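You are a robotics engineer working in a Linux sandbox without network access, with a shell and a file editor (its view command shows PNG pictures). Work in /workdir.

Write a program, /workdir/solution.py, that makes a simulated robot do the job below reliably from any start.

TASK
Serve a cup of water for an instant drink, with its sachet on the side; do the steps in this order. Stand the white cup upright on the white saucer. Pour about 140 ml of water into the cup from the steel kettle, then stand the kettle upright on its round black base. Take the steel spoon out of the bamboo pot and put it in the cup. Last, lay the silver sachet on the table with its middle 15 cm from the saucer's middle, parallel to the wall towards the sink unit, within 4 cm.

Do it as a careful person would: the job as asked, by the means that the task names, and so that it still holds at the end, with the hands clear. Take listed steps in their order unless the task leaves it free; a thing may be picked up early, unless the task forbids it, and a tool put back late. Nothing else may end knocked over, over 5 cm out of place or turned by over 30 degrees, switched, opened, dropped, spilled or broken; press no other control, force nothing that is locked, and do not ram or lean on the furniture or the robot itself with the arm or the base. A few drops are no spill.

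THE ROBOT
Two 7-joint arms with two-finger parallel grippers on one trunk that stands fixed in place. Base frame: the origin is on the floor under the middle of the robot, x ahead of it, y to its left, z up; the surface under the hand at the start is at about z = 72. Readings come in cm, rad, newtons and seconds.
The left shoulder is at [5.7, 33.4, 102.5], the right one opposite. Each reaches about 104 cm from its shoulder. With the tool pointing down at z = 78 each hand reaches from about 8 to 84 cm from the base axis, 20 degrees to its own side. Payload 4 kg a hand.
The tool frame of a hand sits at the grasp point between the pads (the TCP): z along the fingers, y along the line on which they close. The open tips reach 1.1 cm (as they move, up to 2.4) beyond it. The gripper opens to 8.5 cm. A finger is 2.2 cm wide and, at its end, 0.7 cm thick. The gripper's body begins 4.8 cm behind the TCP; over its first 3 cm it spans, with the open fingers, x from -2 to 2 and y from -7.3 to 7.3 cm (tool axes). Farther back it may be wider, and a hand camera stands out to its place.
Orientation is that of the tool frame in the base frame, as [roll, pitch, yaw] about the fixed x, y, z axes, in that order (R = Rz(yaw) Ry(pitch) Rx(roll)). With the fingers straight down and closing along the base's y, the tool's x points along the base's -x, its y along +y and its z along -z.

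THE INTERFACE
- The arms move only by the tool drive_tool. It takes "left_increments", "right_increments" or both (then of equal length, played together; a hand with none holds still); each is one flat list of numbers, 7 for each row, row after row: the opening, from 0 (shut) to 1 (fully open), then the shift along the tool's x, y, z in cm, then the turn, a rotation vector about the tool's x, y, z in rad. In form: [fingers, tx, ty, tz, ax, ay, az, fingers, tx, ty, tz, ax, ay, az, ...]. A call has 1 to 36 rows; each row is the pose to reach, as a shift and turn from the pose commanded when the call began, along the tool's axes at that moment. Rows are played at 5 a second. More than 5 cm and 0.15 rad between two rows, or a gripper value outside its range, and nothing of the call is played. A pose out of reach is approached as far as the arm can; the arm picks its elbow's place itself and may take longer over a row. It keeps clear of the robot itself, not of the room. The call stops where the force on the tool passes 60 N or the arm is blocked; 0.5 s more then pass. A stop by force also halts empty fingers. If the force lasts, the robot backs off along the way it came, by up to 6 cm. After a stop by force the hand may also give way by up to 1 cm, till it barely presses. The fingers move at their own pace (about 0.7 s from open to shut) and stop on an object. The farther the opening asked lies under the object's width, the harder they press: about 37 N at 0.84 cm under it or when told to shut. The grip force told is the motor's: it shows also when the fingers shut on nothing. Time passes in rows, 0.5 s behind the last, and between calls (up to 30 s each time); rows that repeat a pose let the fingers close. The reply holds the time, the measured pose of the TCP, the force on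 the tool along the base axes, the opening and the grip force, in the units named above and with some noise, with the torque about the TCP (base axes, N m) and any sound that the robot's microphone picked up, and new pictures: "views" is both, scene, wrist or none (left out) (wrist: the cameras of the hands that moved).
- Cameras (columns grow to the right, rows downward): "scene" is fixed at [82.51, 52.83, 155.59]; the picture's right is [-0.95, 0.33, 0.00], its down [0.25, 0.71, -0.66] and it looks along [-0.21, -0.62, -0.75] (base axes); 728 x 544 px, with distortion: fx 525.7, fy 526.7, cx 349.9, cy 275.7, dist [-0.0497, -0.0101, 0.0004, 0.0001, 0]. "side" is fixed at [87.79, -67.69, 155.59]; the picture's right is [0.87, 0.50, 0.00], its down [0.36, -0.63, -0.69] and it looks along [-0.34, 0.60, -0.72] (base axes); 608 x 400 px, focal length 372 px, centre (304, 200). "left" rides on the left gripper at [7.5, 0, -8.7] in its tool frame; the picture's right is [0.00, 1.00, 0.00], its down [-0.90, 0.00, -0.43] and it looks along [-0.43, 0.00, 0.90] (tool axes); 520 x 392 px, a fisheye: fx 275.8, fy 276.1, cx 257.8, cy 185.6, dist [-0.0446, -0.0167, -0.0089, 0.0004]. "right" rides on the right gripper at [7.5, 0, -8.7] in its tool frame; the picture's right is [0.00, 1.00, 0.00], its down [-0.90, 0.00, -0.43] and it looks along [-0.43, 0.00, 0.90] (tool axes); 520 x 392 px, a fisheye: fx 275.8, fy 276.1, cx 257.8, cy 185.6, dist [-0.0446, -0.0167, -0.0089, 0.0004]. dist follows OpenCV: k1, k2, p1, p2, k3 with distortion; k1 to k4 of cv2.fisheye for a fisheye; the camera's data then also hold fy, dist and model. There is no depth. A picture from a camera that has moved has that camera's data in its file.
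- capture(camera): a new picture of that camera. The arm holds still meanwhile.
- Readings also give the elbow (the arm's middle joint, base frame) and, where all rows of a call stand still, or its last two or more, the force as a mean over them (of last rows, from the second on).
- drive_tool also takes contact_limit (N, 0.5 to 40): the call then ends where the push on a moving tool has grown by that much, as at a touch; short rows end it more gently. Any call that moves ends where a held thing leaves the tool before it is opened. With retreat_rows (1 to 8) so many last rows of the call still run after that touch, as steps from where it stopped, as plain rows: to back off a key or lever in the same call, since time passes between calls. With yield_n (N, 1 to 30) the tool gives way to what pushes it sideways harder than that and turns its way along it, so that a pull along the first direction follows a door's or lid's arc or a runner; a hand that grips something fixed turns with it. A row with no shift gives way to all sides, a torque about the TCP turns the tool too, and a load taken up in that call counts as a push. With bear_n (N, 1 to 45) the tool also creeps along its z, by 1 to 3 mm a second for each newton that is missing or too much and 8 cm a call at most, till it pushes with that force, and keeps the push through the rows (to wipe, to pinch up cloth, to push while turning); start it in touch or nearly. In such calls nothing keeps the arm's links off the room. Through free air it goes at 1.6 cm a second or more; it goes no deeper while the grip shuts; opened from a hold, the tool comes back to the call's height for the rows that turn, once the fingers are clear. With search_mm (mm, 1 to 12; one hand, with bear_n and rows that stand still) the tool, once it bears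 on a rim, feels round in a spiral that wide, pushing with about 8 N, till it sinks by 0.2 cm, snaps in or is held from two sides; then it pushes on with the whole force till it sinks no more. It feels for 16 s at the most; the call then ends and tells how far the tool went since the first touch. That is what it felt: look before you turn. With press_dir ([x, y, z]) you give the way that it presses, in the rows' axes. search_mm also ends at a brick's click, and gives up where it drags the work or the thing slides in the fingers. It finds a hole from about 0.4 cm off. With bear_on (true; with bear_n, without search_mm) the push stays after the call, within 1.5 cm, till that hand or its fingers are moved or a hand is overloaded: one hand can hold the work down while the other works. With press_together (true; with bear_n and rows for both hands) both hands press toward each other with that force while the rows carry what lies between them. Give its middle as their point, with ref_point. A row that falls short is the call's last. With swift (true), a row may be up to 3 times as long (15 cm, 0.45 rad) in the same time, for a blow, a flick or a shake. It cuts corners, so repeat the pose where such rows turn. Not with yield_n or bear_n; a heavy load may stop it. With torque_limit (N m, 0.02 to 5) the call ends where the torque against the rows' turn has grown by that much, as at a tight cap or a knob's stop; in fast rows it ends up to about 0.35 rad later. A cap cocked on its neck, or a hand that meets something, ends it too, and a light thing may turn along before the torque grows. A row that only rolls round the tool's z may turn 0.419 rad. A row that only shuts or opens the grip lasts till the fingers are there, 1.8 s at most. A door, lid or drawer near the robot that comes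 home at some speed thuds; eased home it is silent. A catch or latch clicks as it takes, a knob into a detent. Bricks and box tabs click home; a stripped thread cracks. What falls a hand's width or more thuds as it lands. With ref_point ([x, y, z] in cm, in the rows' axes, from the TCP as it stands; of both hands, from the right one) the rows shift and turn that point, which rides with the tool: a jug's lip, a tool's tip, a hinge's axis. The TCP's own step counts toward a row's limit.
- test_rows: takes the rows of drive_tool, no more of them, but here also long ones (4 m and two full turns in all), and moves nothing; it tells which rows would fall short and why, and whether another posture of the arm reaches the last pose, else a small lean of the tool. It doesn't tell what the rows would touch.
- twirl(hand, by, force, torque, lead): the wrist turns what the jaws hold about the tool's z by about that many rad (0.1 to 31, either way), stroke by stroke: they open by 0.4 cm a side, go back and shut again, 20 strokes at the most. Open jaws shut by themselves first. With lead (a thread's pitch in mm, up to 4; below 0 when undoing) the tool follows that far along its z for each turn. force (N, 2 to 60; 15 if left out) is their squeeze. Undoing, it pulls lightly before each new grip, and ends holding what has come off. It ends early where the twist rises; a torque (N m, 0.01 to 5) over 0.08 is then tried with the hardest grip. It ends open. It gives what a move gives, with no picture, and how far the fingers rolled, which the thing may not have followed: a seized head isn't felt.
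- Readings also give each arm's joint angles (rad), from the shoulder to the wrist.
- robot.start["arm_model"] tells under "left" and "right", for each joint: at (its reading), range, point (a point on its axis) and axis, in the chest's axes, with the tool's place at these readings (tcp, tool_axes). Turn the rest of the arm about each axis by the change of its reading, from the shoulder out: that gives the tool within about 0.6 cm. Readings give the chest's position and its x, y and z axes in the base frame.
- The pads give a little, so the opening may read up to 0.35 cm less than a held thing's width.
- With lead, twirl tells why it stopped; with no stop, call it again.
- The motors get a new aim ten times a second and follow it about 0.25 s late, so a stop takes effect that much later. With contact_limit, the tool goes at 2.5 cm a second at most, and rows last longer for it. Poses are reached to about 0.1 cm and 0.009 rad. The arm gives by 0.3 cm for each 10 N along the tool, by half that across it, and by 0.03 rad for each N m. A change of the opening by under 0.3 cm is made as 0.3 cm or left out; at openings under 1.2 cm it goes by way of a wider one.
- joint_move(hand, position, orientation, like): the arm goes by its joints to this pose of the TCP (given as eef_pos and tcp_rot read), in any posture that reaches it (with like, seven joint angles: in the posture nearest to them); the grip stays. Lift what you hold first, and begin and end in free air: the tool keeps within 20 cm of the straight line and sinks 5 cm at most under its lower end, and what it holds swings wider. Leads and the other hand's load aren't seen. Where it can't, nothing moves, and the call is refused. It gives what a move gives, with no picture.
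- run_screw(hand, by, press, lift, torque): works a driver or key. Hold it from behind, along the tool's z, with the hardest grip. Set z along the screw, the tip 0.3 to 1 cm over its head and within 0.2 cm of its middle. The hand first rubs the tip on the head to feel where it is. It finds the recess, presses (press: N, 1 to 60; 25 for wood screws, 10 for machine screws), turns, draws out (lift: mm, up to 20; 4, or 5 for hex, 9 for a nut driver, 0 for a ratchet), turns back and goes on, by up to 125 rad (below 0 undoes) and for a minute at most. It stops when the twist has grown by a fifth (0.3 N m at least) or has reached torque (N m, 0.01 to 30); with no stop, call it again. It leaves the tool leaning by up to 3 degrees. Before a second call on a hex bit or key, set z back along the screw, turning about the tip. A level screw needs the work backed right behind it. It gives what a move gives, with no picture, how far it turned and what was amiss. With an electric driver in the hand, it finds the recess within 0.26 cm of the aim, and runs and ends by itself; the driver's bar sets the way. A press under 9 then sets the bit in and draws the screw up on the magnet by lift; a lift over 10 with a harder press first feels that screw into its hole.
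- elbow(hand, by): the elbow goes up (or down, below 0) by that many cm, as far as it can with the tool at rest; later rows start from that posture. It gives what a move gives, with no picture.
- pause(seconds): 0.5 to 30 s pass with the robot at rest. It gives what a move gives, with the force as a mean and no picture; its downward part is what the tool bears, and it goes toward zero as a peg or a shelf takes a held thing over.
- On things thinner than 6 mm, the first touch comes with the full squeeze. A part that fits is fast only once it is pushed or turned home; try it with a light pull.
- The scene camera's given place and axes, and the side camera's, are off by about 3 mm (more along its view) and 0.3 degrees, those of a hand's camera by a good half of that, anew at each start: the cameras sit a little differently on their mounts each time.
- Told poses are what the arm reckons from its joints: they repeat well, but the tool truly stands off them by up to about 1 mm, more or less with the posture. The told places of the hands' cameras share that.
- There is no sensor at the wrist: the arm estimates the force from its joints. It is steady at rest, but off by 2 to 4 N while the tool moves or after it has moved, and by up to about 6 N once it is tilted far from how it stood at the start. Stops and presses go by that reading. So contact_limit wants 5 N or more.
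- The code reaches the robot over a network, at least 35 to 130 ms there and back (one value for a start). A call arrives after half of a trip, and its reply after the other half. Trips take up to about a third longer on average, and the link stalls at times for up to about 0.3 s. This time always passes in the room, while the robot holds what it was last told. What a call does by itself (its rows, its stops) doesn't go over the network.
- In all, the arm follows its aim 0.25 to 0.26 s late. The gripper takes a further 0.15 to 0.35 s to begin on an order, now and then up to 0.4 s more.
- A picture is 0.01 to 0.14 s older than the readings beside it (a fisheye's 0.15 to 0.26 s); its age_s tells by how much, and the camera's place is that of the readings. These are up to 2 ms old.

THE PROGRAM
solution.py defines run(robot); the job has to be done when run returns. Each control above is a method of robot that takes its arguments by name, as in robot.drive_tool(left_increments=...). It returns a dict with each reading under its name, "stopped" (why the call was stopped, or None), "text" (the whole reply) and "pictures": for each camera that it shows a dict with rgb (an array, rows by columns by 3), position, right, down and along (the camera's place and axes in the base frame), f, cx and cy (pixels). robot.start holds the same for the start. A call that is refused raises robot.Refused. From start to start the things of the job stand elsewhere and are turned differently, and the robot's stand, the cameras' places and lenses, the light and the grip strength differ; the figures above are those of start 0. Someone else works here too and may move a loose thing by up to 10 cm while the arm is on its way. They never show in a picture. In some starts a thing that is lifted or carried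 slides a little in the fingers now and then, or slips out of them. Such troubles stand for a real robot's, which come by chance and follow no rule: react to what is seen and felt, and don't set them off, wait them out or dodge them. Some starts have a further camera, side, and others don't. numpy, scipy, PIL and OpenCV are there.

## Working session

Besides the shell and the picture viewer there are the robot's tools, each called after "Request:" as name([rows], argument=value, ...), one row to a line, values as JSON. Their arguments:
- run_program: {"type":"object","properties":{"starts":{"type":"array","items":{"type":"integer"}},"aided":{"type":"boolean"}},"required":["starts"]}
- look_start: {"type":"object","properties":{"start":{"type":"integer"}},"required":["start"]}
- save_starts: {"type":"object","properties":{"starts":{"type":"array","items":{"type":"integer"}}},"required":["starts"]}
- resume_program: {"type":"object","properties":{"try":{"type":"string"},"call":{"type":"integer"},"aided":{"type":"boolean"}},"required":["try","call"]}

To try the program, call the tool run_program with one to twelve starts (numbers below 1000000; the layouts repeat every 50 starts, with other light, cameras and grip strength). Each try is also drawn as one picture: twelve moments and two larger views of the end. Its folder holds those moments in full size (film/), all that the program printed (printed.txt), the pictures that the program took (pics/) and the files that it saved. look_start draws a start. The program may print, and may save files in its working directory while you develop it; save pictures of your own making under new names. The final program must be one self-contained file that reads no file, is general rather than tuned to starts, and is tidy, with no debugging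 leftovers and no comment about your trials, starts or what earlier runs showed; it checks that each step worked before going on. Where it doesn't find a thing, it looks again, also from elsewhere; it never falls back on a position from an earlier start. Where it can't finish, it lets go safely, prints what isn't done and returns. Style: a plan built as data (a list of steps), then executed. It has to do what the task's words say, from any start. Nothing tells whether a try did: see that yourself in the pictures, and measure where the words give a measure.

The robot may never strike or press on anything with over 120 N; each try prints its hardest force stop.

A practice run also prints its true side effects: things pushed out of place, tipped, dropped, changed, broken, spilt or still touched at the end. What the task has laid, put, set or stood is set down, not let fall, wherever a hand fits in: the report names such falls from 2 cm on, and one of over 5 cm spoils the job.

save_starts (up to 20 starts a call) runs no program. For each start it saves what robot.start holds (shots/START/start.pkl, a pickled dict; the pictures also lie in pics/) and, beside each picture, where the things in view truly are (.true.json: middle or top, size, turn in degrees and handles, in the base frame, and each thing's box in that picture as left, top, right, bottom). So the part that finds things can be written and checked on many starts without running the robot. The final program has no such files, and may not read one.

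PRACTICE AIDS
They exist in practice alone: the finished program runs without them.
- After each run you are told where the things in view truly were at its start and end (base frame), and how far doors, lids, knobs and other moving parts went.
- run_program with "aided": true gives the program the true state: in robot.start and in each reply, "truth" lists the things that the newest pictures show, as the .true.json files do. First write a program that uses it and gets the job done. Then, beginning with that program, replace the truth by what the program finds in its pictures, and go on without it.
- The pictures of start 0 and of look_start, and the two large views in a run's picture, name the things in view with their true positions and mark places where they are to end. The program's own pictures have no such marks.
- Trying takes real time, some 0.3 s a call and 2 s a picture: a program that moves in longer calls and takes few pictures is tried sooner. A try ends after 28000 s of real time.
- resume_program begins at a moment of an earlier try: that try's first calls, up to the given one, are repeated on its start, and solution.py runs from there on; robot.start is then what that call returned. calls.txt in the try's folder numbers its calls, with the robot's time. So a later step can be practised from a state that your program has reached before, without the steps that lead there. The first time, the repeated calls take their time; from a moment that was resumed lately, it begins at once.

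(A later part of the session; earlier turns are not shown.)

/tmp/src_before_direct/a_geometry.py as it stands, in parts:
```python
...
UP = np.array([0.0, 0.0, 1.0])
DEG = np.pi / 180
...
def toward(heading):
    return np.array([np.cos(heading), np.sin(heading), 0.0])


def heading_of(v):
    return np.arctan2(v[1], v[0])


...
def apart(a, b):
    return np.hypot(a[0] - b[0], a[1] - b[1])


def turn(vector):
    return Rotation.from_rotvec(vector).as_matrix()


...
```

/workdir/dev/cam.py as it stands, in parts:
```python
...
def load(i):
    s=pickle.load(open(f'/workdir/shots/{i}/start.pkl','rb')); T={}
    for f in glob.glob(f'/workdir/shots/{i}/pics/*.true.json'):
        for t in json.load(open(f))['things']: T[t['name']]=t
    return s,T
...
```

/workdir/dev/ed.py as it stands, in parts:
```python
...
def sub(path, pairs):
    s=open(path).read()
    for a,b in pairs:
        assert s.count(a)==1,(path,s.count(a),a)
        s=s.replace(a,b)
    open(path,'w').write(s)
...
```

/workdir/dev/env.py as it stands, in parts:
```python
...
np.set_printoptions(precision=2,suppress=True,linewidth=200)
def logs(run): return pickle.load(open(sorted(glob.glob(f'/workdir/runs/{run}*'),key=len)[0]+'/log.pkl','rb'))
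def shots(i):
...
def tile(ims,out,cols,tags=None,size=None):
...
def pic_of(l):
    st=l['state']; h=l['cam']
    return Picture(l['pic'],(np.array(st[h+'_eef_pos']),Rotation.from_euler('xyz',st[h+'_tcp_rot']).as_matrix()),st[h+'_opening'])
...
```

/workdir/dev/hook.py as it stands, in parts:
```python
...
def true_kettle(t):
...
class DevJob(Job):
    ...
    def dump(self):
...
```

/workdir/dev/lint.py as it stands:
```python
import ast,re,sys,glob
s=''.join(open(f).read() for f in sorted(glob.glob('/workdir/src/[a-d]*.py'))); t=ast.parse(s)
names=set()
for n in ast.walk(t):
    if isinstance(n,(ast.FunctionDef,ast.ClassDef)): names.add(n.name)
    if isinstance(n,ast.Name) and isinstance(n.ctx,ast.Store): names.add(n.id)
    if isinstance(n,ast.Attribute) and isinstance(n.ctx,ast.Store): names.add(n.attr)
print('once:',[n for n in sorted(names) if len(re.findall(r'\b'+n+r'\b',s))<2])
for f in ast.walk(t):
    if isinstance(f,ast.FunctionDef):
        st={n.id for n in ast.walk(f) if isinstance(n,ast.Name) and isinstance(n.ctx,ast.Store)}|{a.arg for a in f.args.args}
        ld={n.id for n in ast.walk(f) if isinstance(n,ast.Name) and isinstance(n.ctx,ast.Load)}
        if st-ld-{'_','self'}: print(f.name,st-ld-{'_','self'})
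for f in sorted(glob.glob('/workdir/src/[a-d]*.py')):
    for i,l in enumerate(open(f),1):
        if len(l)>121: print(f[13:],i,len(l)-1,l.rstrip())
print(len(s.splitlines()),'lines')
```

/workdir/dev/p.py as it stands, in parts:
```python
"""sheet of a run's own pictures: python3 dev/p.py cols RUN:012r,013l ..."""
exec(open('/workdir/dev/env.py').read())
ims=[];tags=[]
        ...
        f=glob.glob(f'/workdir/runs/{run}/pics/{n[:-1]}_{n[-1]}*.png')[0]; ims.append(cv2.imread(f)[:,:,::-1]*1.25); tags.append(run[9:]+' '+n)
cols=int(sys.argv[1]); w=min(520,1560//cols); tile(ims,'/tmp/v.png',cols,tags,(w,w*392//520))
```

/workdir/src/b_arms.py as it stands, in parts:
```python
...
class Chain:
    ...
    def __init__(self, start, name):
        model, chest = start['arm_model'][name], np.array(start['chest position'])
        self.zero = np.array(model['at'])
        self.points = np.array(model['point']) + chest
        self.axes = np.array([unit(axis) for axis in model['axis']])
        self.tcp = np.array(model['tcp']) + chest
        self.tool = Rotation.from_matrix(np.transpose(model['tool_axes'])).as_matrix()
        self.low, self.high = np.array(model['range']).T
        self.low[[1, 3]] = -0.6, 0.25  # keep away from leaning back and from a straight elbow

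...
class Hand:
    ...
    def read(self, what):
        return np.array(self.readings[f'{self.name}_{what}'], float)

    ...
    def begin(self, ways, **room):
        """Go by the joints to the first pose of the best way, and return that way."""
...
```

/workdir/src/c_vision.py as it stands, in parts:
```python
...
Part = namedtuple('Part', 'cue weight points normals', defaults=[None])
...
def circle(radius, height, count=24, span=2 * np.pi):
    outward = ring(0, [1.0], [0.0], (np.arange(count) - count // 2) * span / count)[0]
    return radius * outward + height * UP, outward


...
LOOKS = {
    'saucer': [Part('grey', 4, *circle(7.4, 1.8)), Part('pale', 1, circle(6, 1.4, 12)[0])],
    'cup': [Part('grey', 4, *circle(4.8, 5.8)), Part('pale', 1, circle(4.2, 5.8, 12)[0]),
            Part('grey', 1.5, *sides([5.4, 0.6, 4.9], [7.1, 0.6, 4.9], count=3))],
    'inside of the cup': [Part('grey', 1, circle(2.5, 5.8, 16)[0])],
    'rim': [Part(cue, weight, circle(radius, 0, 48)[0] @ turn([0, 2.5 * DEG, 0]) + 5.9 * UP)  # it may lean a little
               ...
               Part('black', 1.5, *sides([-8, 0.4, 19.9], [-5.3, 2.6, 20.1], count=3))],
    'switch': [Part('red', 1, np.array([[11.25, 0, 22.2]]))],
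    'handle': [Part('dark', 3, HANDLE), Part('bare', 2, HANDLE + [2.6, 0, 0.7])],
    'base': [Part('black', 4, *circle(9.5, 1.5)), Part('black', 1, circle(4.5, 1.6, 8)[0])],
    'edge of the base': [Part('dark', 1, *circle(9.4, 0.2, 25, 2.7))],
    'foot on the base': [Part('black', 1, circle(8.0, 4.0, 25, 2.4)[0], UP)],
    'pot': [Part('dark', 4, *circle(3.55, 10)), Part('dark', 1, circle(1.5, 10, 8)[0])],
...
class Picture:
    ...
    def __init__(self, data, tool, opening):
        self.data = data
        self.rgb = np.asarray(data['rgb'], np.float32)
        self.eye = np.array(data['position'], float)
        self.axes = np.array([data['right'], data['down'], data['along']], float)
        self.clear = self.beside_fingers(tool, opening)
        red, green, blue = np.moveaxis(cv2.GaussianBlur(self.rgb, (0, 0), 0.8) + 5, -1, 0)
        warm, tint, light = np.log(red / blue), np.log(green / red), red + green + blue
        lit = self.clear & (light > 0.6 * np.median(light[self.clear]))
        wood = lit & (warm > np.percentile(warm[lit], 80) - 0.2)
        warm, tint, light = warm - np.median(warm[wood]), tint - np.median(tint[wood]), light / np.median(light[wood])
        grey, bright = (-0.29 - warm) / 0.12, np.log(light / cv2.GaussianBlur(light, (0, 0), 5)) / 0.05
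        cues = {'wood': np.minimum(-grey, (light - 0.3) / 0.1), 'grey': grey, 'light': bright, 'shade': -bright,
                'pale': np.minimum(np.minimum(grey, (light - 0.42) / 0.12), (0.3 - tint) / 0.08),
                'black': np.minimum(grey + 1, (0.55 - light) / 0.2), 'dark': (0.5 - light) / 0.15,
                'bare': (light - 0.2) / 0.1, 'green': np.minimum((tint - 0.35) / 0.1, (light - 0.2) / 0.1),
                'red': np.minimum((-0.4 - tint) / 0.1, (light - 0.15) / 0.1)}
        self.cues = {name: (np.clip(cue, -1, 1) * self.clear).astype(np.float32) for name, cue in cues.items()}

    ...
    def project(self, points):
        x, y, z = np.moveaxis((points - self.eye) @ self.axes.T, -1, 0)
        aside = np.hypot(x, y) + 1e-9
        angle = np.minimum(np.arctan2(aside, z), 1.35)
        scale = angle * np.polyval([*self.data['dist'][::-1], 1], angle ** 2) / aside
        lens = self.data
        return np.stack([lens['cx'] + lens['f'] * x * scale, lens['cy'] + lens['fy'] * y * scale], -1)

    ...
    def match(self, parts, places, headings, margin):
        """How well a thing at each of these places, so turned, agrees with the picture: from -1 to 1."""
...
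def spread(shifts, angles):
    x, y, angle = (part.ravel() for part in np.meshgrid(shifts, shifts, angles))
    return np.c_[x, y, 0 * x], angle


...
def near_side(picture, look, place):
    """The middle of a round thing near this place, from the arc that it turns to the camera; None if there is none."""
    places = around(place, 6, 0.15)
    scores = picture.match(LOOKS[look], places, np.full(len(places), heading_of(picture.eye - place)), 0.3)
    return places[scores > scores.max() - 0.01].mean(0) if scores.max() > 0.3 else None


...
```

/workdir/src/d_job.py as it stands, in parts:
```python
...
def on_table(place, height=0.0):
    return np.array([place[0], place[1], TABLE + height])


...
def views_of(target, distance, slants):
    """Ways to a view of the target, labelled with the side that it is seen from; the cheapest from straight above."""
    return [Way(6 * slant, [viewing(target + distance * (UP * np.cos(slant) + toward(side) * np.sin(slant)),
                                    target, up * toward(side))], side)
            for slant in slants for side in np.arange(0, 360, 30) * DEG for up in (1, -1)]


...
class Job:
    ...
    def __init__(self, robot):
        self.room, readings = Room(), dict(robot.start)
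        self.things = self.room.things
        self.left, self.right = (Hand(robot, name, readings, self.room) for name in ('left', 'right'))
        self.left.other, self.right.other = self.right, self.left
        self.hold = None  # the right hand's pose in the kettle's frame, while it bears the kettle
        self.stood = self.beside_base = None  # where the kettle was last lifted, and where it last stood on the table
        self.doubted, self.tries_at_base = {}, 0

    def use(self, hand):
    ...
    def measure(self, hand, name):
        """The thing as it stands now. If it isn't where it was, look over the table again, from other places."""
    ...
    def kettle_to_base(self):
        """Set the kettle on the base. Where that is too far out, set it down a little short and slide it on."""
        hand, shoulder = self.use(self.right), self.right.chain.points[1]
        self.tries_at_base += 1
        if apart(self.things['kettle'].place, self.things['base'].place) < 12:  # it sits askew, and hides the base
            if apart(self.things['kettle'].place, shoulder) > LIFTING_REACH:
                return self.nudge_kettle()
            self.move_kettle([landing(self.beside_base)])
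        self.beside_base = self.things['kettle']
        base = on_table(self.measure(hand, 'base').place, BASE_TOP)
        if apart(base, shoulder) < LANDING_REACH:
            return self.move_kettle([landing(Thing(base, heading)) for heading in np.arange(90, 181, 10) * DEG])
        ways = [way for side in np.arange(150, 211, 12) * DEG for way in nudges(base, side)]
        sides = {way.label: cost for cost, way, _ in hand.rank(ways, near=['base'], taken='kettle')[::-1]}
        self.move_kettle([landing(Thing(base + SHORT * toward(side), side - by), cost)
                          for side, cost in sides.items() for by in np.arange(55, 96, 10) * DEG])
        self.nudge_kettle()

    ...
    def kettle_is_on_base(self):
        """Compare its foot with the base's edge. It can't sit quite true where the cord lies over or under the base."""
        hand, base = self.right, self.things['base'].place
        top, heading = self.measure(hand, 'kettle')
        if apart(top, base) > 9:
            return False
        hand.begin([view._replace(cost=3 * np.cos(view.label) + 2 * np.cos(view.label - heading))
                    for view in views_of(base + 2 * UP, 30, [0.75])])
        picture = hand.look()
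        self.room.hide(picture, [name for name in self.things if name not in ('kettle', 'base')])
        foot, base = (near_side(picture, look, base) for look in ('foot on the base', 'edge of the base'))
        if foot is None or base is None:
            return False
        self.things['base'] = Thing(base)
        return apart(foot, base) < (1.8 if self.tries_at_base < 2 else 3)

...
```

Request:
run_program(starts=[59,71,68,206,95,61,0,1,20,107], aided=true)

```text
start 59: the program ran to its end; ended at 352 s after 174 calls; force stops 0; side effects: none; picture: runs/042_start59/film.png
truly, at the start (base frame, cm): cup middle [50.8, 33.8, 75.0], turned -67.0 degrees; saucer middle [48.0, -11.4, 72.9], turned -90.0 degrees; electric kettle middle [56.9, -35.3, 82.9], turned -34.0 degrees; kettle base top [96.6, -26.9, 73.6], turned 58.0 degrees; spoon middle [78.7, 16.1, 79.9], turned 141.0 degrees; drink sachet middle [65.6, 17.2, 72.5], turned 65.0 degrees; pale worktable top top [77.7, -14.0, 72.0], turned -90.0 degrees; kettle lid middle [54.0, -33.4, 92.6], turned to -0.0 degrees (shut 0.0, open 78.0); kettle switch middle [62.8, -39.3, 93.7], turned to 0.0 degrees (shut 0.0, open 14.0)
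truly, at the end (base frame, cm): cup middle [48.8, -12.8, 75.5], turned -69.0 degrees; saucer middle [48.0, -11.4, 72.9], turned -90.0 degrees; electric kettle middle [95.9, -25.9, 85.1], turned 124.0 degrees; kettle base top [99.1, -28.2, 73.6], turned 47.0 degrees; spoon middle [78.7, 16.1, 79.9], turned 141.0 degrees; drink sachet middle [65.6, 17.2, 72.5], turned 65.0 degrees; pale worktable top top [77.7, -14.0, 72.0], turned -90.0 degrees
truly, parts that move: kettle lid turns from 0 (shut) to 78 (open) degrees: -0 at the start, -0 to -0 on the way, -0 at the end; kettle switch turns from 0 (shut) to 14 (open) degrees: 0 at the start, 0 to 0 on the way, 0 at the end; kitchen scale tare button slides from 0 (shut) to 2 (open) mm: -0 at the start, -0 to -0 on the way, -0 at the end
  see#12 saucer off 0.1 sc 0.50 err 0.3 0
  land d91 h130 side0 c0.0 strain 36.1 F-16   see#20 kettle off 2.1 sc 0.77 err 0.3 1
  on base False top 3.3 foot [-2.1  1. ] true [-2.3  0.6  0.8] tilt 4.4 base [98.2, -28.3]
  on base False top 3.5 foot [-2.   0.1] true [-2.3  0.6  0.8] tilt 4.4 base [98.2, -28.3]
F-16   land d93 h130 side0 c0.0 strain 37.4 F-16   see#29 kettle off 2.2 sc 0.75 err 0.2 1
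  on base True top 2.3 foot [-1.1 -0.2] true [-1.2 -0.6  0.9] tilt 3.9 base [98.5, -28.5]
nudge   on base True top 1.9 foot [-0.5  0. ] true [-0.5 -0.4  0.8] tilt 4.2 base [99.1, -28.2]

start 71: the program ran to its end; ended at 276 s after 137 calls; force stops 0; side effects: none; picture: runs/042_start71/film.png
truly, at the start (base frame, cm): cup middle [65.2, 43.7, 75.0], turned 134.0 degrees; saucer middle [54.2, 18.4, 72.9], turned -90.0 degrees; electric kettle middle [49.9, -32.2, 82.9], turned 132.0 degrees; kettle base top [97.4, -15.7, 73.6], turned 52.0 degrees; spoon middle [73.7, 26.1, 79.9], turned 142.0 degrees; drink sachet middle [92.6, 6.6, 72.5], turned 176.0 degrees; pale worktable top top [72.7, -4.0, 72.0], turned -90.0 degrees; kettle switch middle [45.1, -26.9, 93.7], turned to 0.0 degrees (shut 0.0, open 14.0); kettle lid middle [52.3, -34.8, 92.6], turned to -0.0 degrees (shut 0.0, open 78.0); bamboo pot middle [75.0, 25.0, 77.0], turned -90.0 degrees
truly, at the end (base frame, cm): cup middle [53.4, 19.3, 75.5], turned 133.0 degrees; saucer middle [54.2, 18.4, 72.9], turned -90.0 degrees; electric kettle middle [95.7, -14.1, 84.9], turned 135.0 degrees; kettle base top [98.9, -16.3, 73.6], turned 49.0 degrees; spoon middle [73.7, 26.1, 79.9], turned 142.0 degrees; drink sachet middle [72.9, 3.1, 72.5], turned 177.0 degrees; pale worktable top top [72.7, -4.0, 72.0], turned -90.0 degrees; kitchen scale tare button middle [68.4, -70.5, 73.9], slid to -0.0 (shut 0.0, open 0.2)
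truly, parts that move: kettle switch turns from 0 (shut) to 14 (open) degrees: 0 at the start, 0 to 0 on the way, 0 at the end; kettle lid turns from 0 (shut) to 78 (open) degrees: -0 at the start, -0 to -0 on the way, -0 at the end; kitchen scale tare button slides from 0 (shut) to 2 (open) mm: -0 at the start, -0 to -0 on the way, -0 at the end
  see#13 saucer off 0.1 sc 0.50 err 0.3 0
  land d94 h140 side0 c0.0 strain 38.2 F-16   on base True top 2.0 foot [-1.   0.8] true [-1.2  0.2  0.9] tilt 3.6 base [98.3, -16.5]
nudge   on base True top 1.1 foot [-0.2  0.4] true [-0.3  0.1  0.5] tilt 3.4 base [98.9, -16.3]

start 68: the program ran to its end; ended at 330 s after 175 calls; force stops 0; side effects: none; picture: runs/042_start68/film.png
truly, at the start (base frame, cm): cup middle [64.4, 42.5, 75.0], turned 178.0 degrees; saucer middle [54.9, 2.5, 72.9], turned -90.0 degrees; electric kettle middle [53.2, -35.5, 82.9], turned -158.0 degrees; kettle base top [95.3, -18.3, 73.6], turned 65.0 degrees; spoon middle [68.7, 21.1, 79.9], turned 142.0 degrees; drink sachet middle [68.7, -10.3, 72.5], turned 15.0 degrees; pale worktable top top [67.7, -9.0, 72.0], turned -90.0 degrees; kettle lid middle [56.4, -34.2, 92.6], turned to -0.0 degrees (shut 0.0, open 78.0); kettle switch middle [46.6, -38.2, 93.7], turned to 0.0 degrees (shut 0.0, open 14.0); tear strip middle [67.6, -6.4, 72.5], turned 15.0 degrees; bamboo pot middle [70.0, 20.0, 77.0], turned -90.0 degrees
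truly, at the end (base frame, cm): cup middle [53.5, 2.3, 75.5], turned -180.0 degrees; saucer middle [54.9, 2.5, 72.9], turned -90.0 degrees; electric kettle middle [93.8, -16.3, 84.8], turned 128.0 degrees; kettle base top [95.7, -19.6, 73.6], turned 69.0 degrees; spoon middle [68.7, 21.1, 79.9], turned 142.0 degrees; drink sachet middle [68.7, -10.3, 72.5], turned 15.0 degrees; pale worktable top top [67.7, -9.0, 72.0], turned -90.0 degrees; kitchen scale tare button middle [63.4, -75.5, 73.9], slid to -0.0 (shut 0.0, open 0.2)
truly, parts that move: kettle lid turns from 0 (shut) to 78 (open) degrees: -0 at the start, -0 to -0 on the way, -0 at the end; kettle switch turns from 0 (shut) to 14 (open) degrees: 0 at the start, 0 to 0 on the way, 0 at the end; kitchen scale tare button slides from 0 (shut) to 2 (open) mm: -0 at the start, -0 to -0 on the way, -0 at the end
  see#12 saucer off 0.2 sc 0.48 err 0.4 0
  see#17 base off 1.4 sc 0.80 err 0.6 0
  land d91 h130 side0 c17.5 strain 36.3 F-16   see#20 kettle off 1.2 sc 0.63 err 1.2 0
  on base False top 2.5 foot [-0.3  1.8] true [-0.7  0.8  0.9] tilt 3.9 base [95.8, -19.4]
  see#22 kettle off 0.1 sc 0.65 err 1.2 1
  on base False top 2.5 foot [-0.2  1.8] true [-0.7  0.8  0.9] tilt 3.9 base [95.8, -19.4]
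  see#24 kettle off 0.1 sc 0.65 err 1.2 0
  held#25 handle 1.00 err 1.2
F-14   see#26 base off 0.7 sc 0.80 err 0.7 0
  land d92 h130 side0 c21.0 strain 36.5 F-16   see#29 kettle off 0.5 sc 0.65 err 1.1 2
  on base True top 1.4 foot [0.4 1. ] true [-0.1  0.2  0.4] tilt 2.9 base [95.7, -19.6]
nudge Trouble while trying to stand the kettle on its base: the right arm finds no clear way.
  see#31 kettle off 0.4 sc 0.62 err 0.9 2
  on base True top 1.2 foot [0.2 0.7] true [-0.1  0.2  0.4] tilt 2.9 base [95.7, -19.6]

start 206: the program ran to its end; ended at 259 s after 131 calls; force stops 0; side effects: none; picture: runs/042_start206/film.png
truly, at the start (base frame, cm): cup middle [47.5, 42.9, 75.0], turned -135.0 degrees; saucer middle [40.8, 9.9, 72.9], turned -90.0 degrees; electric kettle middle [43.1, -29.5, 82.9], turned -43.0 degrees; kettle base top [92.1, -18.5, 73.6], turned 87.0 degrees; spoon middle [68.7, 26.1, 79.9], turned 142.0 degrees; drink sachet middle [70.8, -8.3, 72.5], turned 85.0 degrees; pale worktable top top [67.7, -4.0, 72.0], turned -90.0 degrees; kettle lid middle [40.5, -27.1, 92.6], turned to -0.0 degrees (shut 0.0, open 78.0); kettle switch middle [48.3, -34.4, 93.7], turned to 0.0 degrees (shut 0.0, open 14.0); bamboo pot middle [70.0, 25.0, 77.0], turned -90.0 degrees; tear strip middle [66.7, -7.9, 72.5], turned 85.0 degrees
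truly, at the end (base frame, cm): cup middle [40.1, 8.7, 75.5], turned -138.0 degrees; saucer middle [40.8, 9.9, 72.9], turned -90.0 degrees; electric kettle middle [89.9, -16.1, 85.1], turned 139.0 degrees; kettle base top [92.1, -18.5, 73.6], turned 87.0 degrees; spoon middle [68.7, 26.1, 79.9], turned 142.0 degrees; drink sachet middle [60.5, 4.3, 72.5], turned 40.0 degrees; pale worktable top top [67.7, -4.0, 72.0], turned -90.0 degrees; kitchen scale tare button middle [63.4, -70.5, 73.9], slid to -0.0 (shut 0.0, open 0.2)
truly, parts that move: kettle lid turns from 0 (shut) to 78 (open) degrees: -0 at the start, -0 to -0 on the way, -0 at the end; kettle switch turns from 0 (shut) to 14 (open) degrees: 0 at the start, 0 to 0 on the way, -0 at the end; kitchen scale tare button slides from 0 (shut) to 2 (open) mm: -0 at the start, -0 to -0 on the way, -0 at the end
  see#13 saucer off 0.0 sc 0.50 err 0.2 0
  land d88 h140 side0 c0.2 strain 36.5 F-16   see#21 kettle off 0.9 sc 0.66 err 0.9 2
  on base True top 1.3 foot [0.3 0.3] true [-0.2 -0.4  0.6] tilt 4.0 base [92.1, -18.5]
nudge Trouble while trying to stand the kettle on its base: the right arm finds no clear way.
  see#23 kettle off 0.1 sc 0.57 err 0.9 2
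  on base True top 1.3 foot [0.5 0.3] true [-0.2 -0.4  0.6] tilt 4.0 base [92.1, -18.5]

start 95: the program ran to its end; ended at 213 s after 114 calls; force stops 0; side effects: none; picture: runs/042_start95/film.png
truly, at the start (base frame, cm): cup middle [47.0, 22.1, 75.0], turned -62.0 degrees; saucer middle [42.4, 4.0, 72.9], turned -90.0 degrees; electric kettle middle [57.1, -24.2, 82.9], turned -46.0 degrees; kettle base top [94.4, -15.8, 73.6], turned 113.0 degrees; spoon middle [73.7, 21.1, 79.9], turned 142.0 degrees; drink sachet middle [75.7, 2.4, 72.5], turned -37.0 degrees; pale worktable top top [72.7, -9.0, 72.0], turned -90.0 degrees; kettle lid middle [54.6, -21.6, 92.6], turned to -0.0 degrees (shut 0.0, open 78.0); kettle switch middle [62.0, -29.3, 93.7], turned to 0.0 degrees (shut 0.0, open 14.0)
truly, at the end (base frame, cm): cup middle [43.1, 2.8, 75.5], turned -61.0 degrees; saucer middle [42.4, 4.0, 72.9], turned -90.0 degrees; electric kettle middle [92.7, -13.7, 84.5], turned 135.0 degrees; kettle base top [94.7, -15.8, 73.6], turned 114.0 degrees; spoon middle [73.7, 21.1, 79.9], turned 142.0 degrees; drink sachet middle [75.7, 2.4, 72.5], turned -37.0 degrees; pale worktable top top [72.7, -9.0, 72.0], turned -90.0 degrees
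truly, parts that move: kettle lid turns from 0 (shut) to 78 (open) degrees: -0 at the start, -0 to -0 on the way, -0 at the end; kettle switch turns from 0 (shut) to 14 (open) degrees: 0 at the start, 0 to 0 on the way, 0 at the end
  see#12 saucer off 0.1 sc 0.37 err 0.1 0
  land d90 h140 side0 c0.0 strain 35.2 F-15   see#20 kettle off 1.6 sc 0.65 err 0.4 0
  on base True top 1.6 foot [-0.8  1.5] true [-0.6 -0.6  0.8] tilt 4.3 base [94.5, -15.9]
nudge   see#22 kettle off 1.5 sc 0.80 err 0.7 3
  on base True top 1.0 foot [0.3 1.1] true [ 0.5 -0.3  0. ] tilt 0.1 base [94.7, -15.8]

start 61: the program ran to its end; ended at 183 s after 105 calls; force stops 0; side effects: none; picture: runs/042_start61/film.png
truly, at the start (base frame, cm): cup middle [38.9, 2.4, 75.0], turned 112.0 degrees; saucer middle [55.9, -1.8, 72.9], turned -90.0 degrees; electric kettle middle [51.0, -25.9, 82.9], turned 159.0 degrees; kettle base top [87.7, -37.9, 74.1], turned 56.0 degrees; spoon middle [68.7, 16.1, 79.9], turned 142.0 degrees; drink sachet middle [68.1, -4.7, 72.5], turned 149.0 degrees; pale worktable top top [67.7, -14.0, 72.0], turned -90.0 degrees; kettle switch middle [44.3, -23.4, 93.7], turned to 0.0 degrees (shut 0.0, open 14.0); kettle lid middle [54.2, -27.2, 92.6], turned to -0.0 degrees (shut 0.0, open 78.0); bamboo pot middle [70.0, 15.0, 77.0], turned -90.0 degrees; tear strip middle [66.0, -8.2, 72.5], turned 149.0 degrees
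truly, at the end (base frame, cm): cup middle [55.3, -0.6, 75.5], turned 112.0 degrees; saucer middle [55.9, -1.8, 72.9], turned -90.0 degrees; electric kettle middle [84.7, -37.2, 85.3], turned 147.0 degrees; kettle base top [87.5, -38.0, 73.9], turned 55.0 degrees; spoon middle [68.7, 16.1, 79.9], turned 142.0 degrees; drink sachet middle [68.1, -4.7, 72.5], turned 149.0 degrees; pale worktable top top [67.7, -14.0, 72.0], turned -90.0 degrees; kettle switch middle [78.6, -34.3, 96.4], turned to -0.0 degrees (shut 0.0, open 14.0)
truly, parts that move: kettle switch turns from 0 (shut) to 14 (open) degrees: 0 at the start, 0 to 0 on the way, -0 at the end; kettle lid turns from 0 (shut) to 78 (open) degrees: -0 at the start, -0 to -0 on the way, -0 at the end
  see#12 saucer off 0.1 sc 0.34 err 0.1 0
  land d82 h150 side0 c7.4 strain 32.5 F-15   see#19 kettle off 1.8 sc 0.67 err 0.4 1
  on base True top 1.4 foot [ 0.6 -0.2] true [ 0.2 -0.2  0.8] tilt 4.7 base [87.5, -38.0]
nudge   see#21 kettle off 1.6 sc 0.70 err 0.4 2
  on base True top 1.4 foot [ 0.8 -0.1] true [ 0.3 -0.2  0.8] tilt 4.9 base [87.5, -38.0]

start 0: the program ran to its end; ended at 119 s after 87 calls; force stops 0; side effects: none; picture: runs/042_start0/film.png
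truly, at the start (base frame, cm): cup middle [64.8, 25.8, 75.0], turned 114.0 degrees; saucer middle [48.3, 7.2, 72.9], turned -90.0 degrees; electric kettle middle [49.8, -36.2, 82.9], turned -114.0 degrees; kettle base top [95.8, -25.8, 73.6], turned 162.0 degrees; spoon middle [78.7, 21.1, 79.9], turned 142.0 degrees; drink sachet middle [80.5, 3.9, 72.5], turned -63.0 degrees; pale worktable top top [77.7, -9.0, 72.0], turned -90.0 degrees; kettle lid middle [51.2, -33.0, 92.6], turned to -0.0 degrees (shut 0.0, open 78.0); kettle switch middle [46.8, -42.7, 93.7], turned to 0.0 degrees (shut 0.0, open 14.0)
truly, at the end (base frame, cm): cup middle [47.8, 8.1, 75.5], turned 116.0 degrees; saucer middle [48.3, 7.2, 72.9], turned -90.0 degrees; electric kettle middle [49.8, -36.2, 82.9], turned -114.0 degrees; kettle base top [95.8, -25.8, 73.6], turned 162.0 degrees; spoon middle [78.7, 21.1, 79.9], turned 141.0 degrees; drink sachet middle [80.5, 3.9, 72.5], turned -63.0 degrees; pale worktable top top [77.7, -9.0, 72.0], turned -90.0 degrees; kettle switch middle [46.8, -42.7, 93.7], turned to 0.0 degrees (shut 0.0, open 14.0); kettle lid middle [51.2, -33.0, 92.6], turned to -0.0 degrees (shut 0.0, open 78.0)
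truly, parts that move: kettle lid turns from 0 (shut) to 78 (open) degrees: -0 at the start, -0 to -0 on the way, -0 at the end; kettle switch turns from 0 (shut) to 14 (open) degrees: 0 at the start, 0 to 0 on the way, 0 at the end
  held#11 inside of the cup -0.25 err 7.6
Trouble while trying to stand the cup on the saucer: the cup seems to have moved.
  see#14 cup off 7.4 sc 0.69 err 0.2 3
  see#17 saucer off 0.3 sc 0.50 err 0.2 0
  rim#19 True [ 0.77 -0.84  0.  ]
  held#21 switch -1.00 err 0.3
TROUBLE in turn_kettle the kettle seems to have moved

start 1: the program ran to its end; ended at 201 s after 109 calls; force stops 0; side effects: none; picture: runs/042_start1/film.png
truly, at the start (base frame, cm): cup middle [54.5, 38.1, 75.0], turned 6.0 degrees; saucer middle [42.6, -7.7, 72.9], turned -90.0 degrees; electric kettle middle [47.4, -40.3, 82.9], turned -30.0 degrees; kettle base top [90.6, -21.6, 73.6], turned -114.0 degrees; spoon middle [73.7, 16.1, 79.9], turned 142.0 degrees; drink sachet middle [63.4, 0.7, 72.5], turned -41.0 degrees; pale worktable top top [72.7, -14.0, 72.0], turned -90.0 degrees; kettle lid middle [44.4, -38.6, 92.6], turned to -0.0 degrees (shut 0.0, open 78.0); kettle switch middle [53.6, -43.8, 93.7], turned to 0.0 degrees (shut 0.0, open 14.0)
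truly, at the end (base frame, cm): cup middle [43.8, -7.8, 75.5], turned 4.0 degrees; saucer middle [42.6, -7.7, 72.9], turned -90.0 degrees; electric kettle middle [87.5, -20.1, 84.5], turned 149.0 degrees; kettle base top [90.6, -21.6, 73.6], turned -114.0 degrees; spoon middle [73.7, 16.1, 79.9], turned 142.0 degrees; drink sachet middle [63.4, 0.7, 72.5], turned -41.0 degrees; pale worktable top top [72.7, -14.0, 72.0], turned -90.0 degrees
truly, parts that move: kettle lid turns from 0 (shut) to 78 (open) degrees: -0 at the start, -0 to -0 on the way, -0 at the end; kettle switch turns from 0 (shut) to 14 (open) degrees: 0 at the start, 0 to 0 on the way, 0 at the end
  see#12 saucer off 0.2 sc 0.40 err 0.3 0
  land d86 h150 side0 c0.0 strain 32.9 F-14   on base True top 0.4 foot [-0.3  0.2] true [-0.2 -0.3 -0. ] tilt 0.2 base [90.6, -21.6]
  on base True top 0.6 foot [-0.5  0.6] true [-0.2 -0.3 -0. ] tilt 0.2 base [90.6, -21.6]

start 20: the program ran to its end; ended at 224 s after 119 calls; force stops 0; side effects: none; picture: runs/042_start20/film.png
truly, at the start (base frame, cm): cup middle [50.7, 42.4, 75.0], turned -83.0 degrees; saucer middle [47.0, 13.8, 72.9], turned -90.0 degrees; electric kettle middle [68.5, -16.6, 82.9], turned -93.0 degrees; kettle base top [98.8, -31.9, 73.6], turned 28.0 degrees; spoon middle [78.7, 21.1, 79.9], turned 142.0 degrees; drink sachet middle [98.5, -1.1, 72.5], turned -130.0 degrees; pale worktable top top [77.7, -9.0, 72.0], turned -90.0 degrees; kettle lid middle [68.7, -13.1, 92.6], turned to -0.0 degrees (shut 0.0, open 78.0); kettle switch middle [68.2, -23.7, 93.7], turned to 0.0 degrees (shut 0.0, open 14.0); bamboo pot middle [80.0, 20.0, 77.0], turned -90.0 degrees
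truly, at the end (base frame, cm): cup middle [47.1, 12.4, 75.5], turned -82.0 degrees; saucer middle [47.0, 13.8, 72.9], turned -90.0 degrees; electric kettle middle [97.2, -29.4, 84.5], turned 128.0 degrees; kettle base top [98.9, -32.0, 73.6], turned 27.0 degrees; spoon middle [78.7, 21.1, 79.9], turned 142.0 degrees; drink sachet middle [98.5, -1.1, 72.5], turned -130.0 degrees; pale worktable top top [77.7, -9.0, 72.0], turned -90.0 degrees
truly, parts that move: kettle lid turns from 0 (shut) to 78 (open) degrees: -0 at the start, -0 to -0 on the way, -0 at the end; kettle switch turns from 0 (shut) to 14 (open) degrees: 0 at the start, 0 to 0 on the way, 0 at the end
  see#12 saucer off 0.3 sc 0.43 err 0.2 0
  land d93 h130 side0 c6.2 strain 37.6 F-12   see#20 kettle off 2.2 sc 0.72 err 0.8 2
  on base True top 2.5 foot [-0.9  0. ] true [-1.1 -0.4  0.8] tilt 3.8 base [98.8, -31.9]
nudge   on base True top 0.5 foot [ 0.6 -0.1] true [ 0.5 -0.1  0. ] tilt 0.2 base [98.9, -32.0]

start 107: the program ran to its end; ended at 265 s after 148 calls; force stops 0; side effects: none; picture: runs/042_start107/film.png
truly, at the start (base frame, cm): cup middle [34.4, 21.8, 75.0], turned 70.0 degrees; saucer middle [31.3, 0.6, 72.9], turned -90.0 degrees; electric kettle middle [40.5, -26.8, 82.9], turned 44.0 degrees; kettle base top [77.0, -28.7, 73.6], turned -156.0 degrees; spoon middle [58.7, 16.1, 79.9], turned 142.0 degrees; drink sachet middle [89.0, -9.5, 72.5], turned -140.0 degrees; pale worktable top top [57.7, -14.0, 72.0], turned -90.0 degrees; kettle switch middle [45.6, -21.8, 93.7], turned to 0.0 degrees (shut 0.0, open 14.0); kettle lid middle [38.0, -29.3, 92.6], turned to -0.0 degrees (shut 0.0, open 78.0); bamboo pot middle [60.0, 15.0, 77.0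], turned -90.0 degrees
truly, at the end (base frame, cm): cup middle [31.8, 1.8, 75.5], turned 74.0 degrees; saucer middle [31.3, 0.6, 72.9], turned -90.0 degrees; electric kettle middle [73.5, -27.9, 84.5], turned 169.0 degrees; kettle base top [77.0, -28.7, 73.6], turned -156.0 degrees; spoon middle [58.7, 16.1, 79.9], turned 142.0 degrees; drink sachet middle [60.4, 0.0, 72.5], turned -95.0 degrees; pale worktable top top [57.7, -14.0, 72.0], turned -90.0 degrees; kettle lid middle [77.0, -28.6, 94.2], turned to -0.0 degrees (shut 0.0, open 78.0); mug middle [73.0, -52.0, 76.7], turned -150.0 degrees; kitchen scale middle [62.0, -75.0, 72.9], turned -90.0 degrees
truly, parts that move: kettle switch turns from 0 (shut) to 14 (open) degrees: 0 at the start, 0 to 0 on the way, 0 at the end; kettle lid turns from 0 (shut) to 78 (open) degrees: -0 at the start, -0 to -0 on the way, -0 at the end; kitchen scale tare button slides from 0 (shut) to 2 (open) mm: -0 at the start, -0 to -0 on the way, -0 at the end
  held#12 inside of the cup -0.25 err 8.2
Trouble while trying to stand the cup on the saucer: the cup seems to have moved.
  see#15 cup off 8.0 sc 0.66 err 0.2 4
  see#18 saucer off 0.2 sc 0.47 err 0.2 0
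  land d71 h170 side0 c0.0 strain 27.4 F-8   on base True top 0.7 foot [-0.3  1. ] true [-0.2  0.1  0. ] tilt 0.3 base [77.0, -28.7]
  on base True top 1.2 foot [-0.4  0.7] true [-0.2  0.1  0. ] tilt 0.3 base [77.0, -28.7]
```

```bash
cd /workdir && export OMP_NUM_THREADS=1 && cat > /tmp/t4.py <<'E'
exec(open('/workdir/dev/env.py').read())
F=[]
for r in sorted(glob.glob('/workdir/runs/04[12]_start*')):
    L=pickle.load(open(r+'/log.pkl','rb')); seen=set()
    for l in L:
        if l['tag']=='foot' and l['pic']['position'][2]>90 and 'kettle base' in l['truth'] and true_kettle(l['truth']):
            key=tuple(np.round(l['pic']['position'],0))
            if key in seen: continue
            seen.add(key); l['run']=r.split('/')[-1].replace('_start',':')[1:]; F.append(l)
pickle.dump(F,open('/tmp/foot.pkl','wb'))
ims=[];tags=[]
for l in F:
    p=pic_of(l); k=true_kettle(l['truth']); b=on_table(l['truth']['kettle base']['centre'])
    r=toward(heading_of(p.eye-b)); t=np.cross(UP,r); M=np.array([r,t])
    f=near_side(p,'foot on the base',b); e=near_side(p,'edge of the base',b)
    print(l['run'],'side %.0f'%(heading_of(r)/DEG%360),'true k-b',M@(k[0]-b),'dz %.1f'%(k[0][2]-73.6),'base err',M@(e-b),'foot err',M@(f-k[0]))
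    im=np.clip(p.rgb*1.8,0,255).astype(np.uint8).copy()
    for parts,pl,c in ((LOOKS['foot on the base'],f,(255,0,0)),(LOOKS['edge of the base'],e,(0,255,255))):
        for u in p.project(pl+parts[0].points@turn(heading_of(p.eye-b)*UP).T): cv2.circle(im,tuple(u.astype(int)),1,c,-1)
    u=p.project(b[None]+2*UP)[0].astype(int); y=max(0,u[1]-90); ims.append(im[y:y+180,u[0]-130:u[0]+130]); tags.append(l['run'])
tile(ims[7:],'/tmp/v.png',5,tags[7:],(312,216))
l=logs('042_start0')[21]; p=pic_of(l); th=l['things']['kettle']; u=p.project((th[0]+turn(th[1]*UP)@LOOKS['switch'][0].points[0])[None])[0]
im=np.clip(p.rgb*1.5,0,255).astype(np.uint8).copy(); cv2.circle(im,tuple(u.astype(int)),9,(0,255,255),1)
tile([im,(p.cues['red']+1)*127],'/tmp/w.png',2)
E
python3 /tmp/t4.py
```

```text
41:53 side 240 true k-b [ 0.98 -0.35] dz 1.0 base err [0.22 0.82] foot err [-1.64 -0.3 ]
41:58 side 210 true k-b [ 0.33 -0.12] dz 0.8 base err [0.  0.4] foot err [-0.25  0.25]
41:59 side 203 true k-b [ 2.04 -1.93] dz 0.8 base err [ 0.16 -0.39] foot err [-0.28 -0.45]
41:82 side 210 true k-b [0.12 0.04] dz 1.0 base err [0.15 0.26] foot err [-0.76 -0.53]
41:83 side 210 true k-b [0.25 0.24] dz 0.0 base err [-0. -0.] foot err [-0.25 -0.24]
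41:88 side 210 true k-b [0.8  0.61] dz 0.9 base err [-0.13  0.07] foot err [-0.31 -0.37]
41:94 side 179 true k-b [0.51 0.89] dz 1.0 base err [-0.1 -0.1] foot err [-0.81 -0.6 ]
42:1 side 240 true k-b [ 0.34 -0.02] dz -0.0 base err [-0.06 -0.04] foot err [-0.45 -0.39]
42:1 side 240 true k-b [ 0.34 -0.02] dz -0.0 base err [0.31 0.36] foot err [-0.45 -0.39]
42:107 side 239 true k-b [-0.03 -0.21] dz 0.0 base err [ 0.21 -0.05] foot err [-0.38 -0.56]
42:107 side 240 true k-b [-0.04 -0.21] dz 0.0 base err [-0.17  0.59] foot err [-0.56  0.04]
42:20 side 210 true k-b [ 1.11 -0.18] dz 0.8 base err [0.1  0.03] foot err [-0.27 -0.47]
42:206 side 210 true k-b [0.35 0.22] dz 0.6 base err [-0.05  0.37] foot err [-0.94 -0.05]
42:59 side 204 true k-b [ 1.88 -1.54] dz 0.8 base err [ 0.15 -0.4 ] foot err [-0.32 -0.47]
42:59 side 180 true k-b [ 2.35 -0.62] dz 0.8 base err [ 0.16 -0.67] foot err [-0.25 -0.11]
42:59 side 209 true k-b [ 1.37 -0.07] dz 0.9 base err [-0.11 -0.2 ] foot err [-0.32 -0.5 ]
42:59 side 209 true k-b [0.65 0.07] dz 0.8 base err [-0.2  -0.06] foot err [-0.33 -0.42]
42:61 side 210 true k-b [-0.11  0.26] dz 0.8 base err [-0.07  0.04] foot err [-0.44 -0.02]
42:68 side 206 true k-b [ 0.25 -1.05] dz 0.9 base err [-0.47 -0.16] foot err [-1.32 -0.76]
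42:68 side 210 true k-b [ 0.19 -1.07] dz 0.9 base err [-0.47 -0.07] foot err [-1.37 -0.68]
42:68 side 179 true k-b [ 0.13 -0.19] dz 0.4 base err [-0.67 -0.01] foot err [-1.02 -0.57]
42:71 side 207 true k-b [ 0.99 -0.68] dz 0.9 base err [-0. -0.] foot err [-0.33 -0.34]
42:71 side 181 true k-b [ 0.3  -0.15] dz 0.5 base err [-0.1  -0.05] foot err [-0.16 -0.15]
42:95 side 239 true k-b [ 0.85 -0.21] dz 0.8 base err [1.37 0.53] foot err [-0.18 -0.62]
42:95 side 241 true k-b [0.08 0.56] dz 0.0 base err [1.12 0.56] foot err [-0.22 -0.29]
```

View /tmp/v.png

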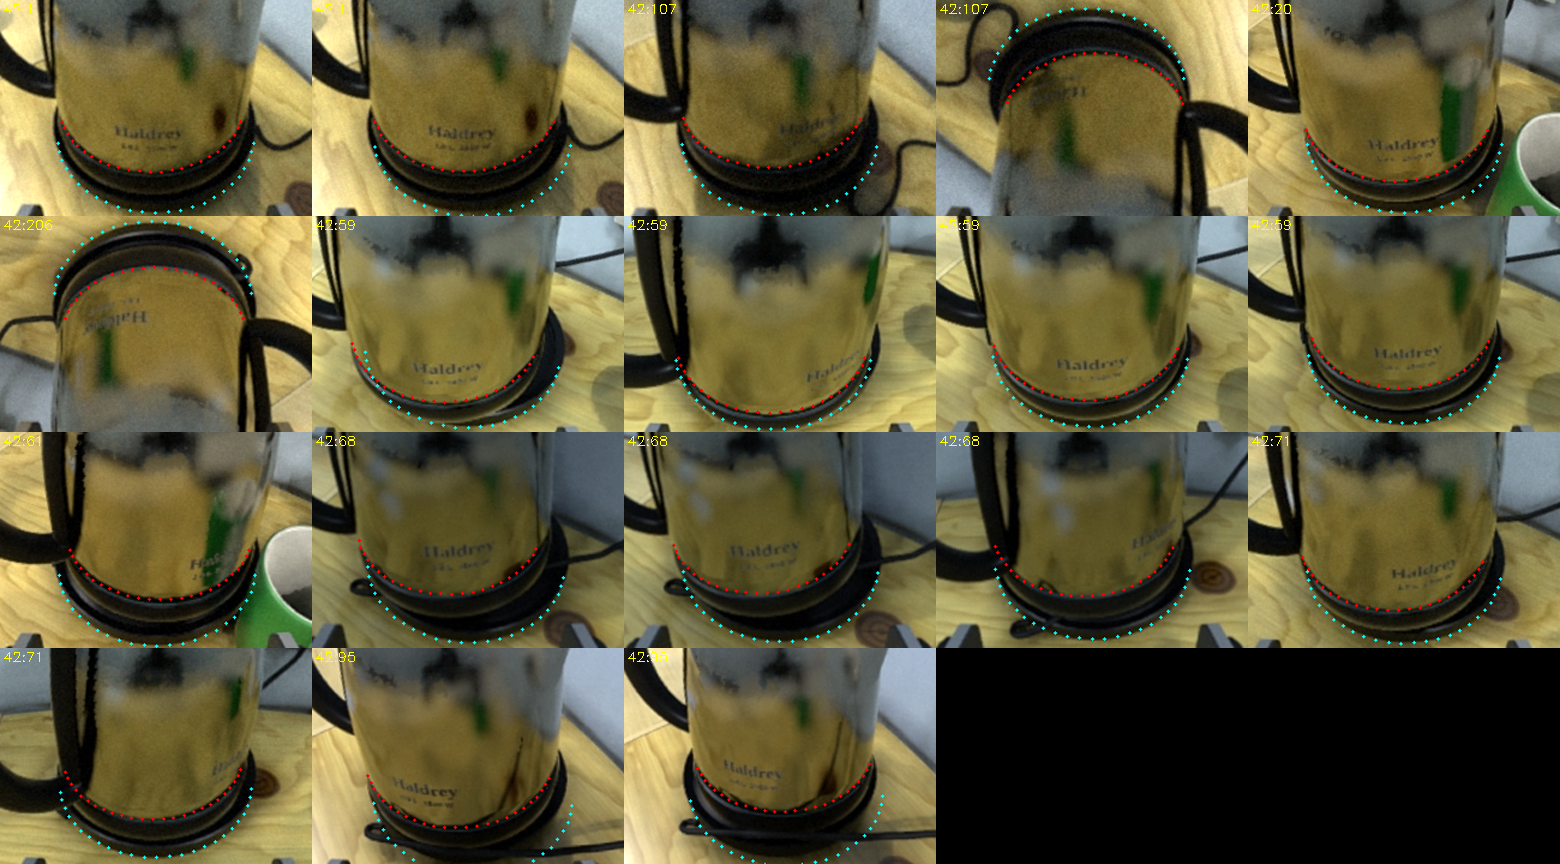

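View /tmp/w.png

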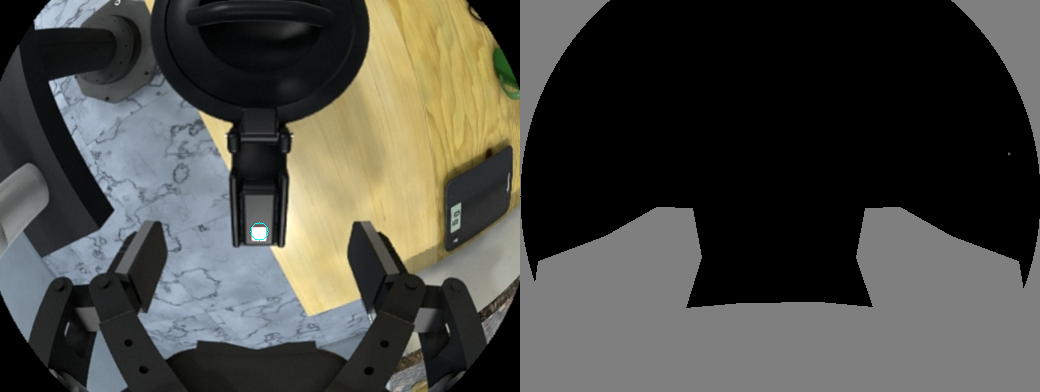

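```bash
cd /workdir && export OMP_NUM_THREADS=1 && cat > /tmp/e.py <<'E'
import sys; sys.path.insert(0,'/workdir/dev')
from ed import *
V='/workdir/src/c_vision.py'; J='/workdir/src/d_job.py'
sub(J,[('''        hand.begin([view._replace(cost=3 * np.cos(view.label) + 2 * np.cos(view.label - heading))
                    for view in views_of(base + 2 * UP, 30, [0.75])])
''','''        views = views_of(base + 2 * UP, 30, [0.75])  # best from between the kettle's handle and its shadow
        hand.begin([view._replace(cost=5 * abs(view.label - 200 * DEG)) for view in views])
'''),
("        top, heading = self.measure(hand, 'kettle')\n        if apart(top, base) > 9:","        if apart(self.measure(hand, 'kettle').place, base) > 9:"),
("        self.doubted, self.tries_at_base = {}, 0\n","        self.doubted, self.corrected = {}, False\n"),
("        self.tries_at_base += 1\n",""),
("hides the base\n","hides the base\n            self.corrected = True\n"),
("(1.8 if self.tries_at_base < 2 else 3)","(3 if self.corrected else 1.8)")])
E
python3 /tmp/e.py; cat > /tmp/t5.py <<'E'
exec(open('/workdir/dev/env.py').read())
l=logs('042_start0')[21]; p=pic_of(l); th=l['things']['kettle']; u=p.project((th[0]+turn(th[1]*UP)@LOOKS['switch'][0].points[0])[None])[0].astype(int)
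print(p.rgb[u[1]-4:u[1]+5:2,u[0]].astype(int).tolist(), {k:round(float(v[u[1],u[0]]),2) for k,v in p.cues.items()})
import os
for r in sorted(glob.glob('/workdir/runs/0[34]*/log.pkl')):
    for l in pickle.load(open(r,'rb')):
        if l['tag']=='held kettle' and l['state']['right_eef_pos'][2]>94:
            p=pic_of(l); th=l['things']['kettle']; sh,an=spread(np.linspace(-0.6,0.6,5),[th[1]])
            print(r.split('/')[-2][:3]+':'+r.split('start')[1].split('/')[0],'%.2f'%p.match(LOOKS['switch'],th[0]+sh,an,0.6).max(),end=' | ')
E
python3 /tmp/t5.py
```

```text
[[166, 149, 146], [245, 228, 224], [243, 229, 225], [245, 233, 229], [246, 235, 231]] {'wood': -1.0, 'grey': 1.0, 'light': 1.0, 'shade': -1.0, 'pale': 1.0, 'black': -1.0, 'dark': -1.0, 'bare': 1.0, 'green': -1.0, 'red': -1.0}
033:10 1.00 | 033:16 1.00 | 033:20 1.00 | 033:38 1.00 | 037:125 1.00 | 037:66 1.00 | 037:88 1.00 | 041:53 1.00 | 041:58 1.00 | 041:59 1.00 | 041:82 1.00 | 041:83 1.00 | 041:88 1.00 | 041:94 1.00 | 042:0 -1.00 | 042:1 1.00 | 042:107 1.00 | 042:20 1.00 | 042:206 1.00 | 042:59 1.00 | 042:68 1.00 | 042:71 1.00 | 042:95 1.00 | 
```

```bash
cd /workdir && export OMP_NUM_THREADS=1 && cat > /tmp/e.py <<'E'
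import sys; sys.path.insert(0,'/workdir/dev')
from ed import *
V='/workdir/src/c_vision.py'
sub(V,[("""'red': np.minimum((-0.4 - tint) / 0.1, (light - 0.15) / 0.1)}""","""'red': np.minimum((-0.4 - tint) / 0.1, (light - 0.15) / 0.1)}
        cues['red or glaring'] = np.maximum(cues['red'], np.minimum(grey, (light - 1.3) / 0.1))"""),("Part('red', 1,","Part('red or glaring', 1,")])
E
python3 /tmp/e.py; python3 /tmp/t5.py | tail -1 | cut -c 180-; python3 dev/lint.py; dev/build.sh 0 1 2 3 dump
```

```text
0 | 041:94 1.00 | 042:0 1.00 | 042:1 1.00 | 042:107 1.00 | 042:20 1.00 | 042:206 1.00 | 042:59 1.00 | 042:68 1.00 | 042:71 1.00 | 042:95 1.00 | 
once: ['run']
1392 lines
```

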